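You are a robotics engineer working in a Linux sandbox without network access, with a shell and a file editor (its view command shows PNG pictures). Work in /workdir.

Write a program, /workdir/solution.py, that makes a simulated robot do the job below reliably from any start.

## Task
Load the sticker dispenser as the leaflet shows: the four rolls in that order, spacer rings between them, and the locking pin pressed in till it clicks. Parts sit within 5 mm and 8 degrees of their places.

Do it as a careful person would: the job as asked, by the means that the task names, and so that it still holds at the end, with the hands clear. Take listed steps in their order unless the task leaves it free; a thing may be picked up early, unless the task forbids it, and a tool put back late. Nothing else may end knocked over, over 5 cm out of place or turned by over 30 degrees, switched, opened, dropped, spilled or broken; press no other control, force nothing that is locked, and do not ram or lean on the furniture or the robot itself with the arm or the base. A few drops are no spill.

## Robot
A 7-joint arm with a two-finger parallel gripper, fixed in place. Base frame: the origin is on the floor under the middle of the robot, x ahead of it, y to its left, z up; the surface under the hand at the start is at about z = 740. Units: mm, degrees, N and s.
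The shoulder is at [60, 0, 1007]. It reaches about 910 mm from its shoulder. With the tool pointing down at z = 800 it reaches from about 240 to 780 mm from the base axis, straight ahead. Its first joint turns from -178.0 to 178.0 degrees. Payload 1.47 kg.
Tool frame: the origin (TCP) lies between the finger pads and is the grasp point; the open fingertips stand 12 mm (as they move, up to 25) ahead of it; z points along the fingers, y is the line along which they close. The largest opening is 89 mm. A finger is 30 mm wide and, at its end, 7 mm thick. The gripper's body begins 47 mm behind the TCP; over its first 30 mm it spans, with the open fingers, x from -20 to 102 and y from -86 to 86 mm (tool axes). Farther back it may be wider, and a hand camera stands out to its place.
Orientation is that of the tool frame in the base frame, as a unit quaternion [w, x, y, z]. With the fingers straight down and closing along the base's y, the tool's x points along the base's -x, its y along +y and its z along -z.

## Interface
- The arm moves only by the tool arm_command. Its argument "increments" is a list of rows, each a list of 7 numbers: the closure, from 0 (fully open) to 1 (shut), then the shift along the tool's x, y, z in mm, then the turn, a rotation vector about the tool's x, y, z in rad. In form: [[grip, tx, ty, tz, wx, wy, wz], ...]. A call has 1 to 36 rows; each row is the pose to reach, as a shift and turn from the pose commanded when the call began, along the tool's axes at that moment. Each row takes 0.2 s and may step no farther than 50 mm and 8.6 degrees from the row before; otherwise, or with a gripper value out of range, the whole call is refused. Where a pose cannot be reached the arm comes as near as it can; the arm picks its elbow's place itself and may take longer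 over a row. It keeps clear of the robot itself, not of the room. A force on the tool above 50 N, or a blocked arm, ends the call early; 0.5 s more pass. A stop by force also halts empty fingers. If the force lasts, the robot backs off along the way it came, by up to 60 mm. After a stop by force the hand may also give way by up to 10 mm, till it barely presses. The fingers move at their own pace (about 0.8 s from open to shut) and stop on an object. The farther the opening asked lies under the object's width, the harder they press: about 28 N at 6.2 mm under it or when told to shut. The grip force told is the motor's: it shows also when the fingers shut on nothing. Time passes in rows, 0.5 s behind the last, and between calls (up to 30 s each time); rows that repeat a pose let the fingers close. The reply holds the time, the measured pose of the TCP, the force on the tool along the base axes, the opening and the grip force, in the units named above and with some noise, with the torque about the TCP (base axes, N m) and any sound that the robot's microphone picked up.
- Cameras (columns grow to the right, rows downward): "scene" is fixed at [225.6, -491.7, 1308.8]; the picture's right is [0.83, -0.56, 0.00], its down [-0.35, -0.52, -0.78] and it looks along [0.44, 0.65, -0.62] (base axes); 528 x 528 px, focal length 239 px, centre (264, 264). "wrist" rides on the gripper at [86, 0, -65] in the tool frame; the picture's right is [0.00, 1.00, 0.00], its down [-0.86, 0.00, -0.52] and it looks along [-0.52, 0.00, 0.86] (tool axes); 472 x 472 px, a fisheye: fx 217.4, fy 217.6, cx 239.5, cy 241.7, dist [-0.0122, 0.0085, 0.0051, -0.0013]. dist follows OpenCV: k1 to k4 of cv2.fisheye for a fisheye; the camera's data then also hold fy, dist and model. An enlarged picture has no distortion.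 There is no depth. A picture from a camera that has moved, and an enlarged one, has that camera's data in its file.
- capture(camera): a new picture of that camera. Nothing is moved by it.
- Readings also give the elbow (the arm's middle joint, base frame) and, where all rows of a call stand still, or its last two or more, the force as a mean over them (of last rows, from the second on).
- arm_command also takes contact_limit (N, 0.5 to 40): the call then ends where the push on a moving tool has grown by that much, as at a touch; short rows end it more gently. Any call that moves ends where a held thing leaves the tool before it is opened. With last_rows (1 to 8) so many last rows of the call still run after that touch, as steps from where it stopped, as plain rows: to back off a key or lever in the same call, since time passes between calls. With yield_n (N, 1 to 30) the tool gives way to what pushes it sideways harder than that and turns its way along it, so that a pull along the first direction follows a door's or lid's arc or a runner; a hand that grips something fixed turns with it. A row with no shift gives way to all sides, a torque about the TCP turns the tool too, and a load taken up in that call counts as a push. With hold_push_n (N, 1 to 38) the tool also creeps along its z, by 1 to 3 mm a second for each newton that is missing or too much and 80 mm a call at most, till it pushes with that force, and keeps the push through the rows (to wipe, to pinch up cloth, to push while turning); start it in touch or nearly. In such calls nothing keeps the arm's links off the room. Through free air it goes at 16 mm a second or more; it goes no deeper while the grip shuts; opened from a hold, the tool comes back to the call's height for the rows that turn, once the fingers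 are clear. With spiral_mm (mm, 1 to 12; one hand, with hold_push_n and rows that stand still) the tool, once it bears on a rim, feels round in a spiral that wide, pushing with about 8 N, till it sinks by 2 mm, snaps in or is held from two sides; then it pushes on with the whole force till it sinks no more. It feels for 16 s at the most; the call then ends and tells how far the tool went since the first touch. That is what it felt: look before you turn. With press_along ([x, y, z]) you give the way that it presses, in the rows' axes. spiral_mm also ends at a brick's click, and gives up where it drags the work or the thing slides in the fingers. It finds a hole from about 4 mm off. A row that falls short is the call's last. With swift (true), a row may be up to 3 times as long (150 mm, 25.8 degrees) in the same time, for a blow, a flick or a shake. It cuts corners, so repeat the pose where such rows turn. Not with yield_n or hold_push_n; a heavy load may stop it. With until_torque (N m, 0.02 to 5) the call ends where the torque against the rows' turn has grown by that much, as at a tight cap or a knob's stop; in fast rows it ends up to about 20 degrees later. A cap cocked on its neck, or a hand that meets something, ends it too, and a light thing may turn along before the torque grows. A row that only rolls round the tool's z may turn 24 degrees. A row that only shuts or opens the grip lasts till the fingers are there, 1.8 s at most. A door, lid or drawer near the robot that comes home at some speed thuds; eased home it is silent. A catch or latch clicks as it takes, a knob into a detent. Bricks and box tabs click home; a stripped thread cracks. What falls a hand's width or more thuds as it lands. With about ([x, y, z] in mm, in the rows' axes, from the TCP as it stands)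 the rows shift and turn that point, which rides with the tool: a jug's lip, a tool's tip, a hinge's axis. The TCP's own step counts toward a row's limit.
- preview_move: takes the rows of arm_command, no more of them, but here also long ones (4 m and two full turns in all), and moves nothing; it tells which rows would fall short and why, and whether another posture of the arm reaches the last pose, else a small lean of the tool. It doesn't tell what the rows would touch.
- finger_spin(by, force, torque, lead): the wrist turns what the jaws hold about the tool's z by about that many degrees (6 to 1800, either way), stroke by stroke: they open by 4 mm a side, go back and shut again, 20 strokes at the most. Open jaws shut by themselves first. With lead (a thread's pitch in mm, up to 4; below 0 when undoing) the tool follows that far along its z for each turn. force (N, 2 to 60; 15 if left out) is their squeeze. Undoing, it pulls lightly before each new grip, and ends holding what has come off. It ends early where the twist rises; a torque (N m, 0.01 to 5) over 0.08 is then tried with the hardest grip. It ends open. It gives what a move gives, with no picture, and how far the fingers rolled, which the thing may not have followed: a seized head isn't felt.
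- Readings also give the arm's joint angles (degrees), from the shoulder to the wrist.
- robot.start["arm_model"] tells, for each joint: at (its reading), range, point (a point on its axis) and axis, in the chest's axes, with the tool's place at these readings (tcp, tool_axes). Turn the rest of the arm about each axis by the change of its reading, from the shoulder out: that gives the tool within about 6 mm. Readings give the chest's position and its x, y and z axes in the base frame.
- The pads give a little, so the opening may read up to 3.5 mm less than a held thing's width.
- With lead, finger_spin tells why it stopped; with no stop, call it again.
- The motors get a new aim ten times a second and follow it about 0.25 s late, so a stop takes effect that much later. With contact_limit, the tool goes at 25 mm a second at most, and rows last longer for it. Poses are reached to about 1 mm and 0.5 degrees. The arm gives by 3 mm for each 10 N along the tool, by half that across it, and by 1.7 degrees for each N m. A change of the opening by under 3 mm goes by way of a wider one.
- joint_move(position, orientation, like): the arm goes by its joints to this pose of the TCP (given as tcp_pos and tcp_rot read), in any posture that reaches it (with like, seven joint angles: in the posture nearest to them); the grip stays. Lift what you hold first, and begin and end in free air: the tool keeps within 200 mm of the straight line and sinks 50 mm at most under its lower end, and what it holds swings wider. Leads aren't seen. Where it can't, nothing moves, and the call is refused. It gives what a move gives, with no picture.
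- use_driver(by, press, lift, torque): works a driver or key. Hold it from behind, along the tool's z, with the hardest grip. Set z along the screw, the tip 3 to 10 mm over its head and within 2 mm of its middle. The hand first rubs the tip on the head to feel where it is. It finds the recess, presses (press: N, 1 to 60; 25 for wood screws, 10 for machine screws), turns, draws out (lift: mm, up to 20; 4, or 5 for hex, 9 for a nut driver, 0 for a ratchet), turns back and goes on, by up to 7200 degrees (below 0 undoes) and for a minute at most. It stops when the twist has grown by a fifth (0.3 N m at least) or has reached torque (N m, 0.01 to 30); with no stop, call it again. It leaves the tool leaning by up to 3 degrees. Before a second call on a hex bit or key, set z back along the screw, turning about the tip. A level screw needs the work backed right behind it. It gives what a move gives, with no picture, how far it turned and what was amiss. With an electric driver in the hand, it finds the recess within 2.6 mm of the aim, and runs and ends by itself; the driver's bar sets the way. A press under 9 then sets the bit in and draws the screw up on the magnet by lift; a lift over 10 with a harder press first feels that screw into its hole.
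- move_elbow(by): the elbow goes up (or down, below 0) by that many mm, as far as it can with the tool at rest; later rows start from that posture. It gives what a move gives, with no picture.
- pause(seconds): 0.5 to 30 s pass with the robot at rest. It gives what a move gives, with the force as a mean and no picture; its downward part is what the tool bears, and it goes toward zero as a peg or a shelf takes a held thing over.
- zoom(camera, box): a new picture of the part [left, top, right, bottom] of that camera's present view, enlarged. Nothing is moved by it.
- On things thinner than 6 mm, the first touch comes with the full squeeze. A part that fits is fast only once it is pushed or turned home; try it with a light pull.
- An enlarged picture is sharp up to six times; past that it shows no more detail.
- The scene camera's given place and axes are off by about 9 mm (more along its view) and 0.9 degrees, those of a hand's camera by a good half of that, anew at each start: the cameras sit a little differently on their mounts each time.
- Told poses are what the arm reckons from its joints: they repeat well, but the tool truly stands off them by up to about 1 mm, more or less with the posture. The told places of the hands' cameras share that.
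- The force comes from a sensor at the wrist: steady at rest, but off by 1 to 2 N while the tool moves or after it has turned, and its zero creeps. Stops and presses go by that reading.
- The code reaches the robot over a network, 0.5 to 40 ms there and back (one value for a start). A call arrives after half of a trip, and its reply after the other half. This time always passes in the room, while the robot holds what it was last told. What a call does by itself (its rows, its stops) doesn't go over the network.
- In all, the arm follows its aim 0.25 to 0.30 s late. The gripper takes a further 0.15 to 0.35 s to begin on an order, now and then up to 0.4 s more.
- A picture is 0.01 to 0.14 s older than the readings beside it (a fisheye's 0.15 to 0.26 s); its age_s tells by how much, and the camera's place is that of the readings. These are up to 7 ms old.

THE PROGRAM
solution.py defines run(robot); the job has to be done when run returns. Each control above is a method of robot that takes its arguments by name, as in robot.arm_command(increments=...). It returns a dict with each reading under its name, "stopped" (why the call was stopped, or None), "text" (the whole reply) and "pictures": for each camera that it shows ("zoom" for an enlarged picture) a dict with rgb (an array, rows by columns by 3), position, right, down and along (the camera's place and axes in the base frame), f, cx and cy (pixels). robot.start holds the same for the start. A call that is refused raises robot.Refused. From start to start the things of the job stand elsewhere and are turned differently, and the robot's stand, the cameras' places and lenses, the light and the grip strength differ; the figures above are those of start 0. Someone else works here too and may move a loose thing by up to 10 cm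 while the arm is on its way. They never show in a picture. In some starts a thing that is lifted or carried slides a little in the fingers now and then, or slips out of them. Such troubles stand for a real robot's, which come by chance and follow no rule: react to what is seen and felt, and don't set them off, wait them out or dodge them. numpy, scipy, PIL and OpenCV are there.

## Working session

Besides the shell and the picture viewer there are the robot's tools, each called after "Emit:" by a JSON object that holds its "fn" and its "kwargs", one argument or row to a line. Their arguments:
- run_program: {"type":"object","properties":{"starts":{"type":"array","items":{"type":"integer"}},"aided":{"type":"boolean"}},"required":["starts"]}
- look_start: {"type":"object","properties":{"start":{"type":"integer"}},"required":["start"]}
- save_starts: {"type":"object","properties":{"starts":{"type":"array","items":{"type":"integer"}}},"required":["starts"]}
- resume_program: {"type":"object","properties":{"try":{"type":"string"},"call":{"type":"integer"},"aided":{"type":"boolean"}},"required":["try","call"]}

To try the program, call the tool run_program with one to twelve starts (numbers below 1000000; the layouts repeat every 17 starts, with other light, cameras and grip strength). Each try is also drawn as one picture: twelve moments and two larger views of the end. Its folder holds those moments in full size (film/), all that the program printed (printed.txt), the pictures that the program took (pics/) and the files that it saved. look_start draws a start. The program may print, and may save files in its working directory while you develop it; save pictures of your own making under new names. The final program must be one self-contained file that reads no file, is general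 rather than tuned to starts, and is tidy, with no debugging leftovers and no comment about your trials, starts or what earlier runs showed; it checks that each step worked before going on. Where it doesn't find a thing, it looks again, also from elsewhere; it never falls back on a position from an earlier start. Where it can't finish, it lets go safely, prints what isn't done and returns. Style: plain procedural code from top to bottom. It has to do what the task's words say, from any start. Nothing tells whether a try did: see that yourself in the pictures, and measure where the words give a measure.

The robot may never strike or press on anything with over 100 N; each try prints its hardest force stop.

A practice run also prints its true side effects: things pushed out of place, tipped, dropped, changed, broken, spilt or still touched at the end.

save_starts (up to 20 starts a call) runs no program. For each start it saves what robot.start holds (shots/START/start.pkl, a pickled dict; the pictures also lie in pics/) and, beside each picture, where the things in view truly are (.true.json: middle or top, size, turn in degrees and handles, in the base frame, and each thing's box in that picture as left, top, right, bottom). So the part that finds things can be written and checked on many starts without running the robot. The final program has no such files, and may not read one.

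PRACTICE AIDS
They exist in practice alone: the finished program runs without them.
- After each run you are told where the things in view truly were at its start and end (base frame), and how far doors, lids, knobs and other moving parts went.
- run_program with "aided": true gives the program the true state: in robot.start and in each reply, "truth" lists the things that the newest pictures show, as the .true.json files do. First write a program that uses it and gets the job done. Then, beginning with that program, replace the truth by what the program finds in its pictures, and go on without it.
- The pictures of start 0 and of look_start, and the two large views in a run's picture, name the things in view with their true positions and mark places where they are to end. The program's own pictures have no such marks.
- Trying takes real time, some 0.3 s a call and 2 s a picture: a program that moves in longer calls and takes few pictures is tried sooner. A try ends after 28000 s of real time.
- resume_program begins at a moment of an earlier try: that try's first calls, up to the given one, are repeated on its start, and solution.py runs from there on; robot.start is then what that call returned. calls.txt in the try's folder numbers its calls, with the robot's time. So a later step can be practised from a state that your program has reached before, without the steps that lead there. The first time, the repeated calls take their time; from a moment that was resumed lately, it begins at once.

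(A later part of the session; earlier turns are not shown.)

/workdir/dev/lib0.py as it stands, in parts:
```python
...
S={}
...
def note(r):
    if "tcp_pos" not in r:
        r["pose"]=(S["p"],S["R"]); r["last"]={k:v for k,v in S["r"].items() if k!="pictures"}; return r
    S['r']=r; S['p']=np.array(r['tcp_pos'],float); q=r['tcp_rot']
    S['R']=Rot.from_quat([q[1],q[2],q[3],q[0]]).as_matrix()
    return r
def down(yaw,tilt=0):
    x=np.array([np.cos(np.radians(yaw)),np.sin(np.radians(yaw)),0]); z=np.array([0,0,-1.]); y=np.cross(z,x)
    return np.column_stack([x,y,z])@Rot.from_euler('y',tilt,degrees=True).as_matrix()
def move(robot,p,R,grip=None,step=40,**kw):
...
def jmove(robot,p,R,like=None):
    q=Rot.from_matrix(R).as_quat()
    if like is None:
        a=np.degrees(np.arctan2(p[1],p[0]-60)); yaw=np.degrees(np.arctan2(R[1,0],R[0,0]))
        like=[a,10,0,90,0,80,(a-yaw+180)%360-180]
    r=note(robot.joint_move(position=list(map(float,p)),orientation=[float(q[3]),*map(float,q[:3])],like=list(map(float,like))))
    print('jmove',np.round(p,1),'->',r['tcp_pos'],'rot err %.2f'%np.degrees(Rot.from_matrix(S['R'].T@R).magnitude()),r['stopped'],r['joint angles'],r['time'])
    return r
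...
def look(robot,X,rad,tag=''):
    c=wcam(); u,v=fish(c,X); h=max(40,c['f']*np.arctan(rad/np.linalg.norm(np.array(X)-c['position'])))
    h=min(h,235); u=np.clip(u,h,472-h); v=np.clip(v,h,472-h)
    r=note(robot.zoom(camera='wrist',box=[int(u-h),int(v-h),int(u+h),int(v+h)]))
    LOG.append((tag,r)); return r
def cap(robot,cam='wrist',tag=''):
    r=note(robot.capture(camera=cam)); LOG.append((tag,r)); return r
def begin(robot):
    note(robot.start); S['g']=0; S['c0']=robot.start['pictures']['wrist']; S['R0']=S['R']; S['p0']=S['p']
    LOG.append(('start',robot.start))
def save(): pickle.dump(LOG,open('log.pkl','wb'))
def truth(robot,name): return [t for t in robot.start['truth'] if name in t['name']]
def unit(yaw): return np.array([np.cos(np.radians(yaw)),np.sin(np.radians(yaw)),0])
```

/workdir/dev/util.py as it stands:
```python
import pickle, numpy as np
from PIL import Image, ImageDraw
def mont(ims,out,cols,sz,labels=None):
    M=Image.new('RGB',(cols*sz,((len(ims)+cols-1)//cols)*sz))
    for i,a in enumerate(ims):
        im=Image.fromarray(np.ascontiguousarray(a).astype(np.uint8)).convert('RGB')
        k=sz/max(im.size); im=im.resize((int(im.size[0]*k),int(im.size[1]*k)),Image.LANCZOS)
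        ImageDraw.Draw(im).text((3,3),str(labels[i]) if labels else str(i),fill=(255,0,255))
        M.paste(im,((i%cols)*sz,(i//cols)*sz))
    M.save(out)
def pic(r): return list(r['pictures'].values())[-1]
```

```bash
cd /workdir; sed -E 's/ \[[^]]*,[^]]*,[^]]*,[^]]*,[^]]*,[^]]*,[^]]*\]//' runs/007_start0/printed.txt | grep -v '^\[\]' > /tmp/p.txt; sed -n '1,18p' /tmp/p.txt | cut -c1-220; echo ...; grep -E "^\[\(|mean force|^(None|touch|contact|[a-z ]+ -?[0-9.]+ -?[0-9.]+$)" /tmp/p.txt | cut -c1-170 | sed -n '5,40p'; grep -n -A16 '^\[(\[54.*8[5-9][0-9]\.0\]' /tmp/p.txt | cut -c1-200 | head -24
```

```text
jmove [ 442.  -243.5  893. ] -> [441.6, -243.2, 892.9] rot err 0.23 None 4.3
move [ 442.  -243.5  893. ] -> [442.7, -243.6, 893.0] rot err 0.23 None [0.3, 0.1, 0.1] 78.0 0.1
move [ 442.  -243.5  813. ] -> [441.6, -243.5, 813.2] rot err 0.54 None [-0.1, -0.1, 0.1] 78.0 0.1
move [ 442.  -243.5  783. ] -> [442.9, -243.6, 782.9] rot err 0.27 None [0.1, 0.1, 0.3] 78.0 0.1
move [ 442.  -243.5  783. ] -> [441.8, -244.0, 783.0] rot err 0.23 None [-0.2, 0.4, 0.2] 53.6 27.7
move [ 442.  -243.5  893. ] -> [441.5, -243.2, 893.3] rot err 0.23 None [-0.1, 0.0, -0.6] 53.6 27.7
jmove [523.5  -8.9 898. ] -> [523.3, -9.1, 897.4] rot err 0.35 None 15.5
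move [523.5  -8.9 823. ] -> [523.2, -8.6, 823.8] rot err 0.23 None [0.0, 0.1, -0.7] 53.6 27.7
move [523.5  -8.9 823. ] -> [524.0, -9.0, 822.3] rot err 0.23 None [-0.4, -0.2, -0.6] 53.6 27.7
[([525.0, -5.0, 814.0], -31.0, 90)] [([555.0, 69.0, 794.0], -112.0, 0)]
move [538.3  27.7 823. ] -> [538.5, 28.1, 823.4] rot err 0.49 None [0.1, 0.2, -0.1] 53.6 27.9
: [0.003, 0.829, 0.559, 0.003] wrist_force: [-0.1, 0.1, -0.2] mean force: [0.12, 0.08, -0.27] ft_torque: [-0.02, -0.02, 0.0] 
move [588.7 152.4 823. ] -> [587.3, 147.9, 822.2] rot err 0.24 stopped in row 27: the force on the tool changed by as much as was asked; the commanded pose now lies on the row's line, as far along as the tool got [-0.3, 
stopped in row 27: the force on the tool changed by as much as was asked; the commanded pose now lies on the row's line, as far along as the tool got -102.25459909265348 -104
move [587.3 147.9 822.2] -> [587.3, 148.1, 823.1] rot err 0.24 None [0.2, 0.0, -0.2] 78.4 0.0
move [585.4 143.5 913.1] -> [585.0, 143.2, 913.5] rot err 0.47 None [0.0, 0.0, 0.1] 78.4 0.0
[([589.0, 152.0, 814.0], -22.0, 90)] [([555.0, 69.0, 794.0], -112.0, 0)]
jmove [563.5 395.1 895. ] -> [563.3, 395.7, 894.7] rot err 0.27 None 31.6
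...
: [0.003, 0.829, 0.56, 0.001] wrist_force: [-0.2, -0.4, -0.4] mean force: [-0.05, -0.27, -0.24] ft_torque: [0.05, -0.03, 0.0] 
[([582.0, 135.0, 814.0], -22.0, 90), ([584.0, 356.0, 777.0], 31.0, 90), ([609.0, 306.0, 777.0], 34.0, 90)] [([555.0, 69.0, 794.0], -112.0, 0)]
[([525.0, -5.0, 815.0], -30.0, 90)] [([555.0, 69.0, 794.0], -112.0, 0)]
: [0.0, 0.829, 0.559, 0.0] wrist_force: [-0.1, -0.2, -0.4] mean force: [-0.12, -0.15, -0.35] ft_torque: [0.02, -0.02, 0.0] 
[([575.0, 118.0, 814.0], -22.0, 90)] [([555.0, 69.0, 794.0], -112.0, 0)]
[([582.0, 135.0, 814.0], -22.0, 90), ([527.0, 1.0, 815.0], 138.0, 90), ([609.0, 306.0, 777.0], 27.0, 90)] [([555.0, 69.0, 794.0], -112.0, 0)]
: [0.001, 0.828, 0.561, 0.001] wrist_force: [0.0, 0.0, -0.5] mean force: [0.09, -0.17, -0.51] ft_torque: [0.01, -0.01, 0.0] 
[([582.0, 135.0, 814.0], -22.0, 90), ([568.0, 101.0, 814.0], 170.0, 90), ([609.0, 306.0, 777.0], 27.0, 90)] [([555.0, 69.0, 794.0], -112.0, 0)]
[([525.0, -3.0, 816.0], -28.0, 91)] [([555.0, 69.0, 794.0], -112.0, 0)]
: [-0.001, 0.83, 0.558, 0.003] wrist_force: [-0.2, -0.4, -0.4] mean force: [-0.32, -0.31, -0.45] ft_torque: [0.05, -0.04, 0.0] 
[([561.0, 84.0, 814.0], -22.0, 90)] [([555.0, 69.0, 794.0], -112.0, 0)]
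[([582.0, 135.0, 814.0], -22.0, 90), ([568.0, 101.0, 814.0], -22.0, 90), ([528.0, 2.0, 815.0], 145.0, 90)] [([555.0, 69.0, 794.0], -112.0, 0)]
: [-0.003, 0.83, 0.557, -0.001] wrist_force: [0.1, 0.1, 0.1] mean force: [0.18, 0.02, -0.06] ft_torque: [-0.03, 0.0, 0.0] 
None -3.2236582083739496 -5.0
[([582.0, 135.0, 814.0], -22.0, 90), ([568.0, 101.0, 814.0], -19.0, 90), ([554.0, 66.0, 814.0], -23.0, 90)] [([555.0, 69.0, 794.0], -112.0, 0)]
[([525.0, -5.0, 814.0], -28.0, 90)] [([555.0, 69.0, 794.0], -112.0, 0)]
: [0.0, 0.829, 0.56, 0.0] wrist_force: [1.6, -0.1, 0.5] mean force: [1.51, -0.25, 0.31] ft_torque: [-0.02, -0.04, -0.02] 
[([547.0, 49.0, 814.0], -22.0, 90)] [([555.0, 69.0, 794.0], -112.0, 0)]
[([540.0, 31.0, 867.0], 159.0, 2)]
mean force: [-1.5, -0.58, 25.47]
[([540.0, 31.0, 831.0], 160.0, 2)]
129:[([540.0, 31.0, 867.0], 159.0, 2)]
130-move [539.6  31.  897. ] -> [539.5, 31.5, 897.4] rot err 0.35 None [0.1, 0.2, 0.0] 17.9 27.9
131-move [539.6  31.  894. ] -> [540.2, 31.0, 894.2] rot err 0.24 None [0.8, -0.2, 0.7] 17.9 27.5
132-move [539.6  31.  891. ] -> [539.4, 30.1, 891.5] rot err 0.14 None [2.5, -0.8, 0.9] 17.9 27.9
133-move [539.6  31.  888. ] -> [540.0, 30.7, 887.9] rot err 0.14 None [2.7, -1.7, 0.4] 17.9 28.3
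134-move [539.6  31.  885. ] -> [539.7, 30.8, 886.3] rot err 0.50 None [3.1, -1.9, 2.7] 17.9 27.8
135-move [539.6  31.  882. ] -> [540.1, 31.0, 881.5] rot err 0.35 None [3.2, -2.4, 1.2] 17.9 27.7
136-move [539.6  31.  879. ] -> [539.5, 31.2, 879.3] rot err 0.36 None [3.0, -1.8, 1.5] 17.9 27.8
137-move [539.6  31.  876. ] -> [540.3, 31.4, 878.0] rot err 0.26 None [2.2, -2.2, 6.4] 17.9 28.0
138-move [539.6  31.  873. ] -> [540.3, 31.3, 873.7] rot err 0.16 None [2.2, -1.5, 6.2] 17.9 27.8
139-move [539.6  31.  870. ] -> [539.7, 31.1, 869.9] rot err 0.36 None [2.4, -1.1, 6.0] 17.9 28.6
140-move [539.6  31.  867. ] -> [539.7, 31.2, 869.0] rot err 0.55 None [1.4, -0.2, 9.7] 17.9 27.5
141-move [539.6  31.  864. ] -> [540.1, 31.0, 868.9] rot err 0.12 None [-1.3, -0.9, 17.1] 17.9 28.1
142-move [539.6  31.  861. ] -> [540.8, 31.4, 864.6] rot err 0.26 None [-2.0, -0.9, 23.6] 17.6 27.5
143-move [539.6  31.  858. ] -> [541.1, 31.5, 864.3] rot err 0.33 None [-5.5, -0.8, 33.4] 17.6 28.0
144-time: 207.4
145-tcp_pos: [540.8, 31.5, 864.2]
```

```bash
cd /workdir; grep -i -E "sound|click|hear|thud" runs/007_start0/printed.txt | head; grep -i -E "sound|click|hear" runs/007_start0/calls.txt | head -3; cd dev; python3 -c "
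from util import *
L=pickle.load(open('../runs/007_start0/log.pkl','rb'))
print([(i,t) for i,(t,r) in enumerate(L)][:14],len(L))
I=[1,3,4,5,9,11,41,43,44,45,46,47]
mont([pic(L[i][1])['rgb'] for i in I],'/tmp/a.png',4,400,I)
"
```

```text
[(0, 'start'), (1, 'pre'), (2, 'held0'), (3, 'held'), (4, 'thread'), (5, 'thread'), (6, 'placed'), (7, 'pre'), (8, 'held0'), (9, 'held'), (10, 'thread'), (11, 'thread'), (12, 'placed'), (13, 'pre')] 48
```

View /tmp/a.png

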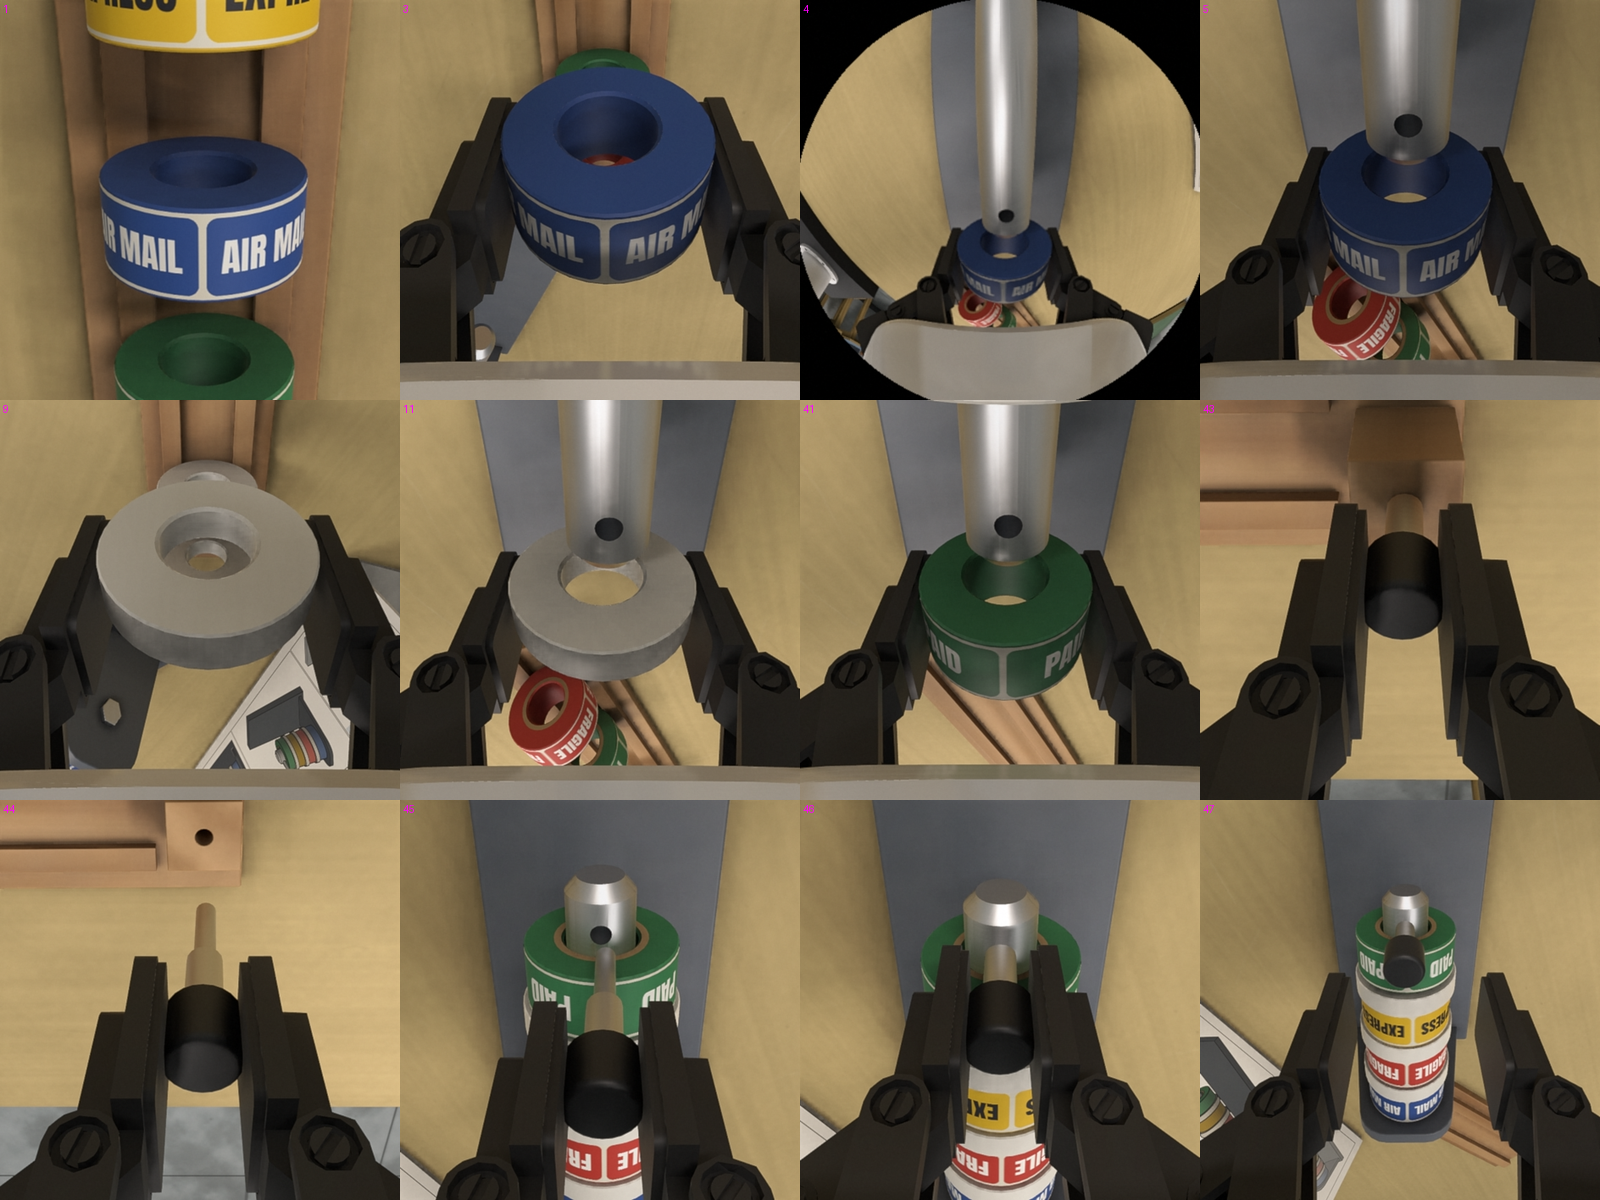

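```bash
cd /workdir; tail -28 runs/007_start0/calls.txt | tr '\n' ';'; cat dev/lib0.py > solution.py; cat >> solution.py <<'EOF'
KNOWN=('time','tcp_rot','ft_torque','joint angles','elbow','chest position','chest axes',"joints allow a turn about the tool's z of",'text','pictures','truth','stopped','grip_force')
def go(robot,g,dz,n=3,**kw):
    r=robot.arm_command(increments=[[g,0,0,dz*min(1,(k+1)/2),0,0,0] for k in range(n)],**kw)
    print(dz,{k:v for k,v in r.items() if k not in KNOWN},r['stopped'], [l for l in r['text'].split('\n') if l.split(':')[0] not in r])
def pin(robot):
    r=robot.capture(camera='wrist'); print([(t['centre'],t['tilt'],t['foot_top_z']) for t in r['truth'] if 'pin' in t['name']])
def run(robot):
    go(robot,1,0); pin(robot)
    go(robot,1,22,6)
    for k in range(10): go(robot,1,1.5)
    pin(robot)
    go(robot,1,-2); go(robot,0.5,0,6); go(robot,0.5,-35,6); go(robot,1,0,6); pin(robot)
    go(robot,1,25,12,contact_limit=4)
    for k in range(6): go(robot,1,2)
    pin(robot)
    go(robot,1,-30); pin(robot)
EOF
```

```text
152 183.1 s arm_command;153 184.1 s pause;154 184.1 s zoom;155 185.5 s arm_command;156 185.5 s zoom;157 189.3 s joint_move;158 190.3 s arm_command;159 191.2 s arm_command;160 191.2 s zoom;161 192.4 s arm_command;162 193.4 s arm_command;163 194.4 s arm_command;164 195.3 s arm_command;165 196.1 s arm_command;166 197.1 s arm_command;167 197.8 s arm_command;168 198.8 s arm_command;169 199.8 s arm_command;170 200.8 s arm_command;171 201.5 s arm_command;172 202.5 s arm_command;173 203.7 s arm_command;174 204.8 s arm_command;175 207.4 s arm_command;176 207.4 s zoom;177 209.2 s arm_command;178 210.4 s arm_command;179 210.4 s zoom;
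```

Emit:
{"fn": "resume_program", "kwargs": {
  "try": "007_start0",
  "call": 160,
  "aided": true
}}

```text
start 0: the program ran to its end; ended at 223 s after 29 calls; force stops 0; side effects: none; picture: runs/008_start0/film.png
truly, at the start (base frame, mm): sticker dispenser middle [555.0, 69.0, 794.0], turned -112.0 degrees; blue sticker roll middle [442.0, -248.0, 775.0], turned -180.0 degrees; spacer ring middle [559.0, 404.0, 777.0], turned 27.0 degrees; red sticker roll middle [441.0, -128.0, 775.0], turned -180.0 degrees; spacer ring middle [584.0, 355.0, 777.0], turned 27.0 degrees; yellow sticker roll middle [443.0, -308.0, 775.0], turned -180.0 degrees; spacer ring middle [609.0, 306.0, 777.0], turned 27.0 degrees; green sticker roll middle [442.0, -188.0, 775.0], turned -180.0 degrees; locking pin middle [443.0, -365.0, 782.0], turned -90.0 degrees
truly, at the end (base frame, mm): sticker dispenser middle [555.0, 69.0, 794.0], turned -112.0 degrees; blue sticker roll middle [589.0, 152.0, 814.0], turned -22.0 degrees; spacer ring middle [582.0, 135.0, 814.0], turned -22.0 degrees; red sticker roll middle [575.0, 118.0, 814.0], turned -22.0 degrees; spacer ring middle [568.0, 101.0, 814.0], turned 158.0 degrees; yellow sticker roll middle [561.0, 84.0, 814.0], turned -22.0 degrees; spacer ring middle [554.0, 66.0, 814.0], turned -22.0 degrees; green sticker roll middle [547.0, 49.0, 814.0], turned -22.0 degrees; locking pin middle [540.0, 30.0, 831.0], turned 158.0 degrees; leaflet middle [843.0, 135.0, 873.0], turned -82.0 degrees; roll cradle middle [442.0, -238.0, 759.0], turned -90.0 degrees; spacer cradle middle [584.0, 355.0, 747.0], turned -63.0 degrees
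, -0.9, 3.0], 'grip_width': 17.9} None []
1.5 {'tcp_pos': [540.7, 31.2, 879.5], 'wrist_force': [0.3, -0.9, 4.3], 'grip_width': 17.9} None []
1.5 {'tcp_pos': [540.4, 31.2, 878.6], 'wrist_force': [0.5, -1.7, 5.7], 'grip_width': 17.9} None []
1.5 {'tcp_pos': [540.8, 31.2, 877.5], 'wrist_force': [-0.2, -1.5, 7.1], 'grip_width': 17.9} None []
1.5 {'tcp_pos': [540.7, 31.3, 875.1], 'wrist_force': [-1.2, -1.1, 6.7], 'grip_width': 17.9} None []
1.5 {'tcp_pos': [540.7, 31.2, 874.0], 'wrist_force': [-0.2, -1.5, 6.8], 'grip_width': 17.9} None []
1.5 {'tcp_pos': [540.9, 31.2, 872.6], 'wrist_force': [-1.0, -1.2, 6.4], 'grip_width': 17.9} None []
1.5 {'tcp_pos': [540.5, 31.3, 871.4], 'wrist_force': [0.3, -1.7, 6.7], 'grip_width': 17.9} None []
[([540.0, 31.0, 834.0], 2, [802.0, 866.0])]
-2 {'tcp_pos': [540.6, 31.2, 871.4], 'wrist_force': [0.6, -0.8, 4.0], 'grip_width': 17.9} None []
0 {'tcp_pos': [539.7, 31.6, 870.3], 'wrist_force': [0.2, -0.2, 0.0], 'mean force': [0.43, -0.28, 0.6], 'grip_width': 43.9} None []
-35 {'tcp_pos': [539.6, 31.2, 905.7], 'wrist_force': [0.2, 0.0, 0.0], 'mean force': [0.08, -0.15, 0.1], 'grip_width': 43.9} None []
0 {'tcp_pos': [539.6, 31.2, 905.7], 'wrist_force': [0.4, 0.0, 0.0], 'mean force': [0.32, -0.07, 0.01], 'grip_width': 0.0} None []
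[([540.0, 31.0, 834.0], 1, [802.0, 865.0])]
25 {'tcp_pos': [539.5, 31.7, 889.8], 'wrist_force': [-0.2, -0.3, 0.0], 'grip_width': 0.0, 'heard': 'snap', 'stopped in row 2': "the force on the tool changed by as much as was asked; the commanded pose now lies on the row's line, as far along as the tool got"} stopped in row 2: the force on the tool changed by as much as was asked; the commanded pose now lies on the row's line, as far along as the tool got []
2 {'tcp_pos': [541.0, 31.3, 889.0], 'wrist_force': [0.3, -0.6, 2.3], 'grip_width': 0.0} None []
2 {'tcp_pos': [540.7, 31.5, 889.0], 'wrist_force': [0.7, -0.7, 3.7], 'grip_width': 0.0} None []
2 {'tcp_pos': [541.0, 31.2, 888.3], 'wrist_force': [-0.3, -1.1, 6.8], 'grip_width': 0.0} None []
2 {'tcp_pos': [541.3, 31.5, 887.9], 'wrist_force': [-1.3, -1.0, 10.3], 'grip_width': 0.0} None []
2 {'tcp_pos': [541.7, 31.2, 887.9], 'wrist_force': [-1.5, -0.8, 13.3], 'grip_width': 0.0} None []
2 {'tcp_pos': [542.0, 30.9, 887.8], 'wrist_force': [-1.8, -1.0, 14.9], 'grip_width': 0.0} None []
[([540.0, 30.0, 831.0], 1, [800.0, 863.0])]
-30 {'tcp_pos': [539.9, 31.3, 908.2], 'wrist_force': [0.3, 0.0, -0.3], 'grip_width': 0.0} None []
[([540.0, 30.0, 831.0], 1, [800.0, 863.0])]
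```

```bash
cd /workdir; cut -c1-260 $(ls -d runs/008*)/printed.txt
```

```text
0 {'tcp_pos': [540.3, 31.0, 904.9], 'wrist_force': [0.1, -0.2, 0.0], 'mean force': [0.2, -0.05, -0.11], 'grip_width': 17.9} None []
[([540.0, 31.0, 867.0], 2, [835.0, 899.0])]
22 {'tcp_pos': [540.5, 31.0, 884.1], 'wrist_force': [2.5, -0.4, 1.4], 'mean force': [2.04, -0.16, 1.37], 'grip_width': 17.9} None []
1.5 {'tcp_pos': [540.4, 31.1, 882.4], 'wrist_force': [1.4, -0.6, 1.7], 'grip_width': 17.9} None []
1.5 {'tcp_pos': [540.3, 31.1, 881.3], 'wrist_force': [2.5, -1.4, 2.1], 'grip_width': 17.9} None []
1.5 {'tcp_pos': [540.5, 31.1, 879.9], 'wrist_force': [1.2, -0.9, 3.0], 'grip_width': 17.9} None []
1.5 {'tcp_pos': [540.7, 31.2, 879.5], 'wrist_force': [0.3, -0.9, 4.3], 'grip_width': 17.9} None []
1.5 {'tcp_pos': [540.4, 31.2, 878.6], 'wrist_force': [0.5, -1.7, 5.7], 'grip_width': 17.9} None []
1.5 {'tcp_pos': [540.8, 31.2, 877.5], 'wrist_force': [-0.2, -1.5, 7.1], 'grip_width': 17.9} None []
1.5 {'tcp_pos': [540.7, 31.3, 875.1], 'wrist_force': [-1.2, -1.1, 6.7], 'grip_width': 17.9} None []
1.5 {'tcp_pos': [540.7, 31.2, 874.0], 'wrist_force': [-0.2, -1.5, 6.8], 'grip_width': 17.9} None []
1.5 {'tcp_pos': [540.9, 31.2, 872.6], 'wrist_force': [-1.0, -1.2, 6.4], 'grip_width': 17.9} None []
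1.5 {'tcp_pos': [540.5, 31.3, 871.4], 'wrist_force': [0.3, -1.7, 6.7], 'grip_width': 17.9} None []
[([540.0, 31.0, 834.0], 2, [802.0, 866.0])]
-2 {'tcp_pos': [540.6, 31.2, 871.4], 'wrist_force': [0.6, -0.8, 4.0], 'grip_width': 17.9} None []
0 {'tcp_pos': [539.7, 31.6, 870.3], 'wrist_force': [0.2, -0.2, 0.0], 'mean force': [0.43, -0.28, 0.6], 'grip_width': 43.9} None []
-35 {'tcp_pos': [539.6, 31.2, 905.7], 'wrist_force': [0.2, 0.0, 0.0], 'mean force': [0.08, -0.15, 0.1], 'grip_width': 43.9} None []
0 {'tcp_pos': [539.6, 31.2, 905.7], 'wrist_force': [0.4, 0.0, 0.0], 'mean force': [0.32, -0.07, 0.01], 'grip_width': 0.0} None []
[([540.0, 31.0, 834.0], 1, [802.0, 865.0])]
25 {'tcp_pos': [539.5, 31.7, 889.8], 'wrist_force': [-0.2, -0.3, 0.0], 'grip_width': 0.0, 'heard': 'snap', 'stopped in row 2': "the force on the tool changed by as much as was asked; the commanded pose now lies on the row's line, as far along as the tool got"}
2 {'tcp_pos': [541.0, 31.3, 889.0], 'wrist_force': [0.3, -0.6, 2.3], 'grip_width': 0.0} None []
2 {'tcp_pos': [540.7, 31.5, 889.0], 'wrist_force': [0.7, -0.7, 3.7], 'grip_width': 0.0} None []
2 {'tcp_pos': [541.0, 31.2, 888.3], 'wrist_force': [-0.3, -1.1, 6.8], 'grip_width': 0.0} None []
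2 {'tcp_pos': [541.3, 31.5, 887.9], 'wrist_force': [-1.3, -1.0, 10.3], 'grip_width': 0.0} None []
2 {'tcp_pos': [541.7, 31.2, 887.9], 'wrist_force': [-1.5, -0.8, 13.3], 'grip_width': 0.0} None []
2 {'tcp_pos': [542.0, 30.9, 887.8], 'wrist_force': [-1.8, -1.0, 14.9], 'grip_width': 0.0} None []
[([540.0, 30.0, 831.0], 1, [800.0, 863.0])]
-30 {'tcp_pos': [539.9, 31.3, 908.2], 'wrist_force': [0.3, 0.0, -0.3], 'grip_width': 0.0} None []
[([540.0, 30.0, 831.0], 1, [800.0, 863.0])]
```

```bash
cd /workdir
cat dev/lib0.py | sed "s/^    print(/    say(/" > solution.py; cat >> solution.py <<'EOF'
F=open('mylog.txt','w')
def say(*a): print(*a,file=F); F.flush()
def side(p,yaw):
    a=np.degrees(np.arctan2(p[1],p[0]-60)); return (a-yaw+180)%360-180
KN={}
def watch(tag):
    r=S['r']
    say('W',tag,r['time'],r['tcp_pos'],r['grip_width'],r.get('heard'),r['stopped'],[(t['name'][:6],t['centre'],t['yaw'],t['tilt']) for t in r['truth']])
def near(r,name,p):
    c=[t for t in r['truth'] if name in t['name']]
    return min(c,key=lambda t:np.linalg.norm(np.array(t['centre'])-p)) if c else None
def run(robot):
    try: body(robot)
    finally: save()
def body(robot):
    begin(robot); up=np.array([0,0,1.])
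    for az in (20,-20,-60):
        jmove(robot,np.array([60,0,1080])+540*unit(az),down(az)); cap(robot,tag='survey'); watch('survey')
    cap(robot,'scene','scene')
    D=truth(robot,'dispenser')[0]; c=np.array(D['centre']); c[2]=815; yaw=D['yaw']; u=unit(yaw)
    az=np.degrees(np.arctan2(c[1],c[0]-60))
    for dy,tilt,dist,sh in((0,25,300,0),(100,0,260,-30),(-100,0,260,30),(0,-10,230,0)):
        R=down(az+dy,tilt); cam=R@S['R0'].T@(S['c0']['position']-S['p0']); al=R@S['R0'].T@S['c0']['along']
        al=Rot.from_rotvec(R[:,1]*np.radians(8)).apply(al)
        m=c-45*up; p=m-al*dist-cam+sh*R[:,1]
        jmove(robot,p,R); cap(robot,tag='calf'); look(robot,m,140,'cal')
    rings=truth(robot,'ring')
    parts=[truth(robot,'blue')[0],rings[0],truth(robot,'red')[0],rings[1],truth(robot,'yellow')[0],rings[2],truth(robot,'green')[0]]
    x=-104
    for t in parts:
        hw=t['size'][2]/2; off=4.5 if hw>10 else 10
        p=np.array(t['centre']); y=t['yaw']+90
        if abs(side(p,y))>90: y+=180
        R=down(y); g=p-unit(y)*off+8*up
        jmove(robot,g+120*up,R); move(robot,g+120*up,R,grip=0.12); cap(robot,tag='pref'); r=look(robot,p,50,'pre'); 
        t2=near(r,t['name'],p); say('T',t,t2); p=np.array(t2['centre']); g=p-unit(y)*off+8*up
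        move(robot,g+30*up,R); watch('above'); move(robot,g,R); watch('at')
        note(robot.arm_command(increments=[[1,0,0,0,0,0,0]])); S['g']=1; watch('shut')
        r=move(robot,g+120*up,R); watch('lift'); look(robot,p+120*up,45,'held')
        R=down(yaw+180 if abs(side(c,yaw+180))<160 else yaw); q=c+u*(57+hw+off+10)+8*up
        if S['r']['grip_width']>40 and not r['stopped']: r=jmove(robot,q+85*up,R); watch('carry')
        if S['r']['grip_width']>40 and not r['stopped']: r=move(robot,q,R); watch('lower')
        if S['r']['grip_width']<40 or r['stopped']:
            say('LOST',r['text']); note(robot.pause(seconds=3)); cap(robot,'scene','lost'); cap(robot,tag='lost'); note(robot.pause(seconds=.5)); watch('lost'); return
        cap(robot,tag='threadf'); r=look(robot,c+u*65,50,'thread')
        t2=near(r,t['name'],q); say('T',t2,c+u*(57+hw+10)); e=c+u*(57+hw+10)-t2['centre']
        if np.linalg.norm(e)>2.5: move(robot,q+e,R)
        else: e=0*e
        r=move(robot,c+u*(x+hw+off-3)+8*up+e,R,step=8,contact_limit=8); watch('slid')
        move(robot,S['p'],R,grip=0.12); move(robot,S['p']+u*5+100*up,R); r=look(robot,c+u*(x+hw),60,'placed'); watch('placed')
        x+=2*hw
EOF
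```

```text
(no output)
```

Emit:
{"fn": "run_program", "kwargs": {
  "starts": [1,2,3,7,9,10,11,15],
  "aided": true
}}

```text
start 1: the program ran to its end; ended at 171 s after 139 calls; force stops 0; side effects: none; picture: runs/009_start1/film.png
truly, at the start (base frame, mm): sticker dispenser middle [502.0, -436.0, 794.0], turned -146.0 degrees; blue sticker roll middle [153.0, -535.0, 775.0], turned 144.0 degrees; spacer ring middle [522.0, -185.0, 777.0], turned -59.0 degrees; red sticker roll middle [224.0, -438.0, 775.0], turned 144.0 degrees; spacer ring middle [475.0, -213.0, 777.0], turned -59.0 degrees; yellow sticker roll middle [118.0, -583.0, 775.0], turned 144.0 degrees; spacer ring middle [427.0, -241.0, 777.0], turned -59.0 degrees; green sticker roll middle [189.0, -486.0, 775.0], turned 144.0 degrees; locking pin middle [80.0, -602.0, 758.0], turned -77.0 degrees; spacer cradle middle [475.0, -213.0, 747.0], turned -149.0 degrees
truly, at the end (base frame, mm): sticker dispenser middle [502.0, -435.0, 794.0], turned -145.0 degrees; blue sticker roll middle [576.0, -385.0, 814.0], turned -67.0 degrees; spacer ring middle [561.0, -395.0, 814.0], turned 125.0 degrees; red sticker roll middle [546.0, -406.0, 814.0], turned 125.0 degrees; spacer ring middle [530.0, -416.0, 814.0], turned 125.0 degrees; yellow sticker roll middle [515.0, -427.0, 814.0], turned 125.0 degrees; spacer ring middle [500.0, -437.0, 814.0], turned 125.0 degrees; green sticker roll middle [484.0, -448.0, 814.0], turned -56.0 degrees; locking pin middle [80.0, -602.0, 758.0], turned -78.0 degrees; leaflet middle [696.0, -599.0, 873.0], turned -152.0 degrees; spacer cradle middle [474.0, -213.0, 747.0], turned -149.0 degrees; roll cradle middle [159.0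, -526.0, 759.0], turned -126.0 degrees

start 2: the program ran to its end; ended at 164 s after 138 calls; force stops 0; side effects: none; picture: runs/009_start2/film.png
truly, at the start (base frame, mm): sticker dispenser middle [521.0, 153.0, 794.0], turned 175.0 degrees; blue sticker roll middle [525.0, -197.0, 775.0], turned -162.0 degrees; spacer ring middle [416.0, 393.0, 777.0], turned 1.0 degrees; red sticker roll middle [487.0, -83.0, 775.0], turned -162.0 degrees; spacer ring middle [417.0, 338.0, 777.0], turned 1.0 degrees; yellow sticker roll middle [543.0, -254.0, 775.0], turned -162.0 degrees; spacer ring middle [418.0, 283.0, 777.0], turned 1.0 degrees; green sticker roll middle [506.0, -140.0, 775.0], turned -162.0 degrees; locking pin middle [561.0, -308.0, 782.0], turned -72.0 degrees; spacer cradle middle [417.0, 338.0, 747.0], turned -89.0 degrees
truly, at the end (base frame, mm): sticker dispenser middle [523.0, 153.0, 794.0], turned 175.0 degrees; blue sticker roll middle [612.0, 145.0, 814.0], turned -95.0 degrees; spacer ring middle [594.0, 146.0, 814.0], turned 85.0 degrees; red sticker roll middle [575.0, 148.0, 814.0], turned -95.0 degrees; spacer ring middle [557.0, 150.0, 814.0], turned 85.0 degrees; yellow sticker roll middle [539.0, 151.0, 814.0], turned -95.0 degrees; spacer ring middle [520.0, 153.0, 814.0], turned -95.0 degrees; green sticker roll middle [502.0, 154.0, 814.0], turned -95.0 degrees; locking pin middle [561.0, -308.0, 782.0], turned -72.0 degrees; spacer cradle middle [417.0, 338.0, 747.0], turned -89.0 degrees; leaflet middle [862.0, 155.0, 873.0], turned -94.0 degrees; roll cradle middle [521.0, -188.0, 759.0], turned -72.0 degrees

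start 3: the program ran to its end; ended at 194 s after 138 calls; force stops 0; side effects: none; picture: runs/009_start3/film.png
truly, at the start (base frame, mm): sticker dispenser middle [566.0, -8.0, 794.0], turned -23.0 degrees; blue sticker roll middle [574.0, -297.0, 775.0], turned 177.0 degrees; spacer ring middle [687.0, 342.0, 777.0], turned -40.0 degrees; red sticker roll middle [581.0, -177.0, 775.0], turned 177.0 degrees; spacer ring middle [652.0, 300.0, 777.0], turned -40.0 degrees; yellow sticker roll middle [571.0, -357.0, 775.0], turned 177.0 degrees; spacer ring middle [617.0, 258.0, 777.0], turned -40.0 degrees; green sticker roll middle [578.0, -237.0, 775.0], turned 177.0 degrees; locking pin middle [551.0, -438.0, 771.0], turned -35.0 degrees
truly, at the end (base frame, mm): sticker dispenser middle [565.0, -8.0, 794.0], turned -23.0 degrees; blue sticker roll middle [482.0, 27.0, 814.0], turned 67.0 degrees; spacer ring middle [499.0, 20.0, 814.0], turned -113.0 degrees; red sticker roll middle [516.0, 12.0, 814.0], turned 67.0 degrees; spacer ring middle [533.0, 6.0, 814.0], turned -112.0 degrees; yellow sticker roll middle [550.0, -2.0, 814.0], turned -112.0 degrees; spacer ring middle [567.0, -9.0, 814.0], turned -113.0 degrees; green sticker roll middle [585.0, -16.0, 814.0], turned -113.0 degrees; locking pin middle [551.0, -438.0, 771.0], turned -35.0 degrees; leaflet middle [852.0, 86.0, 873.0], turned -89.0 degrees; roll cradle middle [575.0, -287.0, 759.0], turned -93.0 degrees; spacer cradle middle [652.0, 300.0, 747.0], turned -130.0 degrees

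start 7: the program crashed; ended at 46 s after 37 calls; force stops 0; side effects: none; picture: runs/009_start7/film.png
truly, at the start (base frame, mm): sticker dispenser middle [647.0, 130.0, 794.0], turned -111.0 degrees; blue sticker roll middle [538.0, -185.0, 775.0], turned -162.0 degrees; spacer ring middle [630.0, 456.0, 777.0], turned -28.0 degrees; red sticker roll middle [500.0, -71.0, 775.0], turned -162.0 degrees; spacer ring middle [605.0, 407.0, 777.0], turned -28.0 degrees; yellow sticker roll middle [557.0, -242.0, 775.0], turned -162.0 degrees; spacer ring middle [579.0, 358.0, 777.0], turned -28.0 degrees; green sticker roll middle [519.0, -128.0, 775.0], turned -162.0 degrees; roll cradle middle [535.0, -175.0, 759.0], turned -72.0 degrees
truly, at the end (base frame, mm): sticker dispenser middle [647.0, 130.0, 794.0], turned -111.0 degrees; blue sticker roll middle [679.0, 213.0, 814.0], turned -21.0 degrees; spacer ring middle [630.0, 456.0, 777.0], turned -28.0 degrees; red sticker roll middle [500.0, -71.0, 775.0], turned -162.0 degrees; spacer ring middle [605.0, 407.0, 777.0], turned -28.0 degrees; yellow sticker roll middle [557.0, -242.0, 775.0], turned -162.0 degrees; spacer ring middle [579.0, 358.0, 777.0], turned -28.0 degrees; green sticker roll middle [519.0, -128.0, 775.0], turned -162.0 degrees; locking pin middle [599.0, -282.0, 760.0], turned -133.0 degrees; leaflet middle [920.0, 208.0, 873.0], turned -97.0 degrees; spacer cradle middle [605.0, 407.0, 747.0], turned -118.0 degrees; roll cradle middle [535.0, -175.0, 759.0], turned -72.0 degrees
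Traceback (most recent call last):
  File "solution.py", line 66, in run
    try: body(robot)
         ~~~~^^^^^^^
  File "solution.py", line 88, in body
    jmove(robot,g+120*up,R); move(robot,g+120*up,R,grip=0.12); cap(robot,tag='pref'); r=look(robot,p,50,'pre');
    ~~~~~^^^^^^^^^^^^^^^^^^
  File "solution.py", line 29, in jmove
    r=note(robot.joint_move(position=list(map(float,p)),orientation=[float(q[3]),*map(float,q[:3])],like=list(map(float,like))))
           ~~~~~~~~~~~~~~~~^^^^^^^^^^^^^^^^^^^^^^^^^^^^^^^^^^^^^^^^^^^^^^^^^^^^^^^^^^^^^^^^^^^^^^^^^^^^^^^^^^^^^^^^^^^^^^^^^^^^
Refused: it found no way there; nothing moved

start 9: the program crashed; ended at 119 s after 88 calls; force stops 0; side effects: none; picture: runs/009_start9/film.png
truly, at the start (base frame, mm): sticker dispenser middle [464.0, -415.0, 794.0], turned -20.0 degrees; blue sticker roll middle [174.0, -681.0, 775.0], turned 128.0 degrees; spacer ring middle [680.0, -266.0, 777.0], turned -46.0 degrees; red sticker roll middle [268.0, -607.0, 775.0], turned 128.0 degrees; spacer ring middle [640.0, -304.0, 777.0], turned -46.0 degrees; yellow sticker roll middle [127.0, -719.0, 775.0], turned 128.0 degrees; spacer ring middle [600.0, -342.0, 777.0], turned -46.0 degrees; green sticker roll middle [221.0, -644.0, 775.0], turned 128.0 degrees; locking pin middle [71.0, -778.0, 771.0], turned -109.0 degrees
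truly, at the end (base frame, mm): sticker dispenser middle [463.0, -414.0, 794.0], turned -20.0 degrees; blue sticker roll middle [379.0, -383.0, 814.0], turned 70.0 degrees; spacer ring middle [396.0, -389.0, 814.0], turned 70.0 degrees; red sticker roll middle [414.0, -396.0, 814.0], turned 70.0 degrees; spacer ring middle [431.0, -403.0, 814.0], turned 69.0 degrees; yellow sticker roll middle [127.0, -719.0, 775.0], turned 128.0 degrees; spacer ring middle [600.0, -342.0, 777.0], turned -46.0 degrees; green sticker roll middle [221.0, -644.0, 775.0], turned 128.0 degrees; locking pin middle [71.0, -778.0, 771.0], turned -109.0 degrees; spacer cradle middle [640.0, -304.0, 747.0], turned -136.0 degrees; leaflet middle [650.0, -654.0, 873.0], turned -122.0 degrees; roll cradle middle [182.0, -675.0, 759.0], turned -142.0 degrees
Traceback (most recent call last):
  File "solution.py", line 66, in run
    try: body(robot)
         ~~~~^^^^^^^
  File "solution.py", line 88, in body
    jmove(robot,g+120*up,R); move(robot,g+120*up,R,grip=0.12); cap(robot,tag='pref'); r=look(robot,p,50,'pre');
    ~~~~~^^^^^^^^^^^^^^^^^^
  File "solution.py", line 29, in jmove
    r=note(robot.joint_move(position=list(map(float,p)),orientation=[float(q[3]),*map(float,q[:3])],like=list(map(float,like))))
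           ~~~~~~~~~~~~~~~~^^^^^^^^^^^^^^^^^^^^^^^^^^^^^^^^^^^^^^^^^^^^^^^^^^^^^^^^^^^^^^^^^^^^^^^^^^^^^^^^^^^^^^^^^^^^^^^^^^^^
Refused: it found no way there; nothing moved

start 10: the program ran to its end; ended at 198 s after 139 calls; force stops 0; side effects: none; picture: runs/009_start10/film.png
truly, at the start (base frame, mm): sticker dispenser middle [407.0, -355.0, 794.0], turned -108.0 degrees; blue sticker roll middle [219.0, -606.0, 775.0], turned 123.0 degrees; spacer ring middle [682.0, -218.0, 777.0], turned -13.0 degrees; red sticker roll middle [319.0, -541.0, 775.0], turned 123.0 degrees; spacer ring middle [670.0, -271.0, 777.0], turned -13.0 degrees; yellow sticker roll middle [168.0, -639.0, 775.0], turned 123.0 degrees; spacer ring middle [657.0, -325.0, 777.0], turned -13.0 degrees; green sticker roll middle [269.0, -573.0, 775.0], turned 123.0 degrees; locking pin middle [149.0, -672.0, 758.0], turned -167.0 degrees; roll cradle middle [227.0, -600.0, 759.0], turned -147.0 degrees
truly, at the end (base frame, mm): sticker dispenser middle [407.0, -354.0, 794.0], turned -108.0 degrees; blue sticker roll middle [435.0, -269.0, 814.0], turned -18.0 degrees; spacer ring middle [429.0, -287.0, 814.0], turned 162.0 degrees; red sticker roll middle [423.0, -304.0, 814.0], turned 162.0 degrees; spacer ring middle [417.0, -322.0, 814.0], turned 165.0 degrees; yellow sticker roll middle [412.0, -340.0, 814.0], turned 162.0 degrees; spacer ring middle [406.0, -358.0, 814.0], turned 135.0 degrees; green sticker roll middle [400.0, -376.0, 814.0], turned -22.0 degrees; locking pin middle [149.0, -672.0, 758.0], turned -167.0 degrees; leaflet middle [529.0, -666.0, 873.0], turned -142.0 degrees; roll cradle middle [227.0, -601.0, 759.0], turned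 -147.0 degrees; spacer cradle middle [670.0, -272.0, 747.0], turned -103.0 degrees

start 11: the program ran to its end; ended at 169 s after 138 calls; force stops 0; side effects: none; picture: runs/009_start11/film.png
truly, at the start (base frame, mm): sticker dispenser middle [532.0, 9.0, 794.0], turned 34.0 degrees; blue sticker roll middle [510.0, -318.0, 775.0], turned -159.0 degrees; spacer ring middle [409.0, 283.0, 777.0], turned 36.0 degrees; red sticker roll middle [466.0, -207.0, 775.0], turned -159.0 degrees; spacer ring middle [442.0, 239.0, 777.0], turned 36.0 degrees; yellow sticker roll middle [532.0, -374.0, 775.0], turned -159.0 degrees; spacer ring middle [474.0, 195.0, 777.0], turned 36.0 degrees; green sticker roll middle [488.0, -263.0, 775.0], turned -159.0 degrees; locking pin middle [579.0, -428.0, 754.0], turned 35.0 degrees; spacer cradle middle [442.0, 239.0, 747.0], turned -54.0 degrees
truly, at the end (base frame, mm): sticker dispenser middle [531.0, 8.0, 794.0], turned 34.0 degrees; blue sticker roll middle [457.0, -42.0, 814.0], turned -56.0 degrees; spacer ring middle [472.0, -32.0, 814.0], turned -56.0 degrees; red sticker roll middle [488.0, -21.0, 814.0], turned 124.0 degrees; spacer ring middle [503.0, -11.0, 814.0], turned -56.0 degrees; yellow sticker roll middle [518.0, 0.0, 814.0], turned 124.0 degrees; spacer ring middle [533.0, 10.0, 814.0], turned -55.0 degrees; green sticker roll middle [549.0, 21.0, 814.0], turned 124.0 degrees; locking pin middle [579.0, -429.0, 754.0], turned 34.0 degrees; leaflet middle [829.0, -73.0, 873.0], turned -83.0 degrees; spacer cradle middle [442.0, 239.0, 747.0], turned -53.0 degrees; roll cradle middle [506.0, -309.0, 759.0], turned -69.0 degrees

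start 15: the program ran to its end; ended at 174 s after 145 calls; force stops 0; side effects: none; picture: runs/009_start15/film.png
truly, at the start (base frame, mm): sticker dispenser middle [628.0, 51.0, 794.0], turned 18.0 degrees; blue sticker roll middle [609.0, -221.0, 775.0], turned -174.0 degrees; spacer ring middle [612.0, 413.0, 777.0], turned -34.0 degrees; red sticker roll middle [597.0, -101.0, 775.0], turned -174.0 degrees; spacer ring middle [581.0, 368.0, 777.0], turned -34.0 degrees; yellow sticker roll middle [615.0, -280.0, 775.0], turned -174.0 degrees; spacer ring middle [550.0, 322.0, 777.0], turned -34.0 degrees; green sticker roll middle [603.0, -161.0, 775.0], turned -174.0 degrees; locking pin middle [603.0, -362.0, 752.0], turned -145.0 degrees; spacer cradle middle [581.0, 368.0, 747.0], turned -124.0 degrees
truly, at the end (base frame, mm): sticker dispenser middle [621.0, 49.0, 794.0], turned 18.0 degrees; blue sticker roll middle [536.0, 21.0, 814.0], turned 108.0 degrees; spacer ring middle [554.0, 27.0, 814.0], turned -72.0 degrees; red sticker roll middle [571.0, 32.0, 814.0], turned -72.0 degrees; spacer ring middle [589.0, 38.0, 814.0], turned -72.0 degrees; yellow sticker roll middle [607.0, 44.0, 814.0], turned -72.0 degrees; spacer ring middle [624.0, 49.0, 814.0], turned 108.0 degrees; green sticker roll middle [649.0, 58.0, 814.0], turned -72.0 degrees; locking pin middle [603.0, -362.0, 752.0], turned -146.0 degrees; leaflet middle [931.0, 138.0, 873.0], turned -101.0 degrees; roll cradle middle [608.0, -211.0, 759.0], turned -84.0 degrees; spacer cradle middle [582.0, 367.0, 747.0], turned -124.0 degrees
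```

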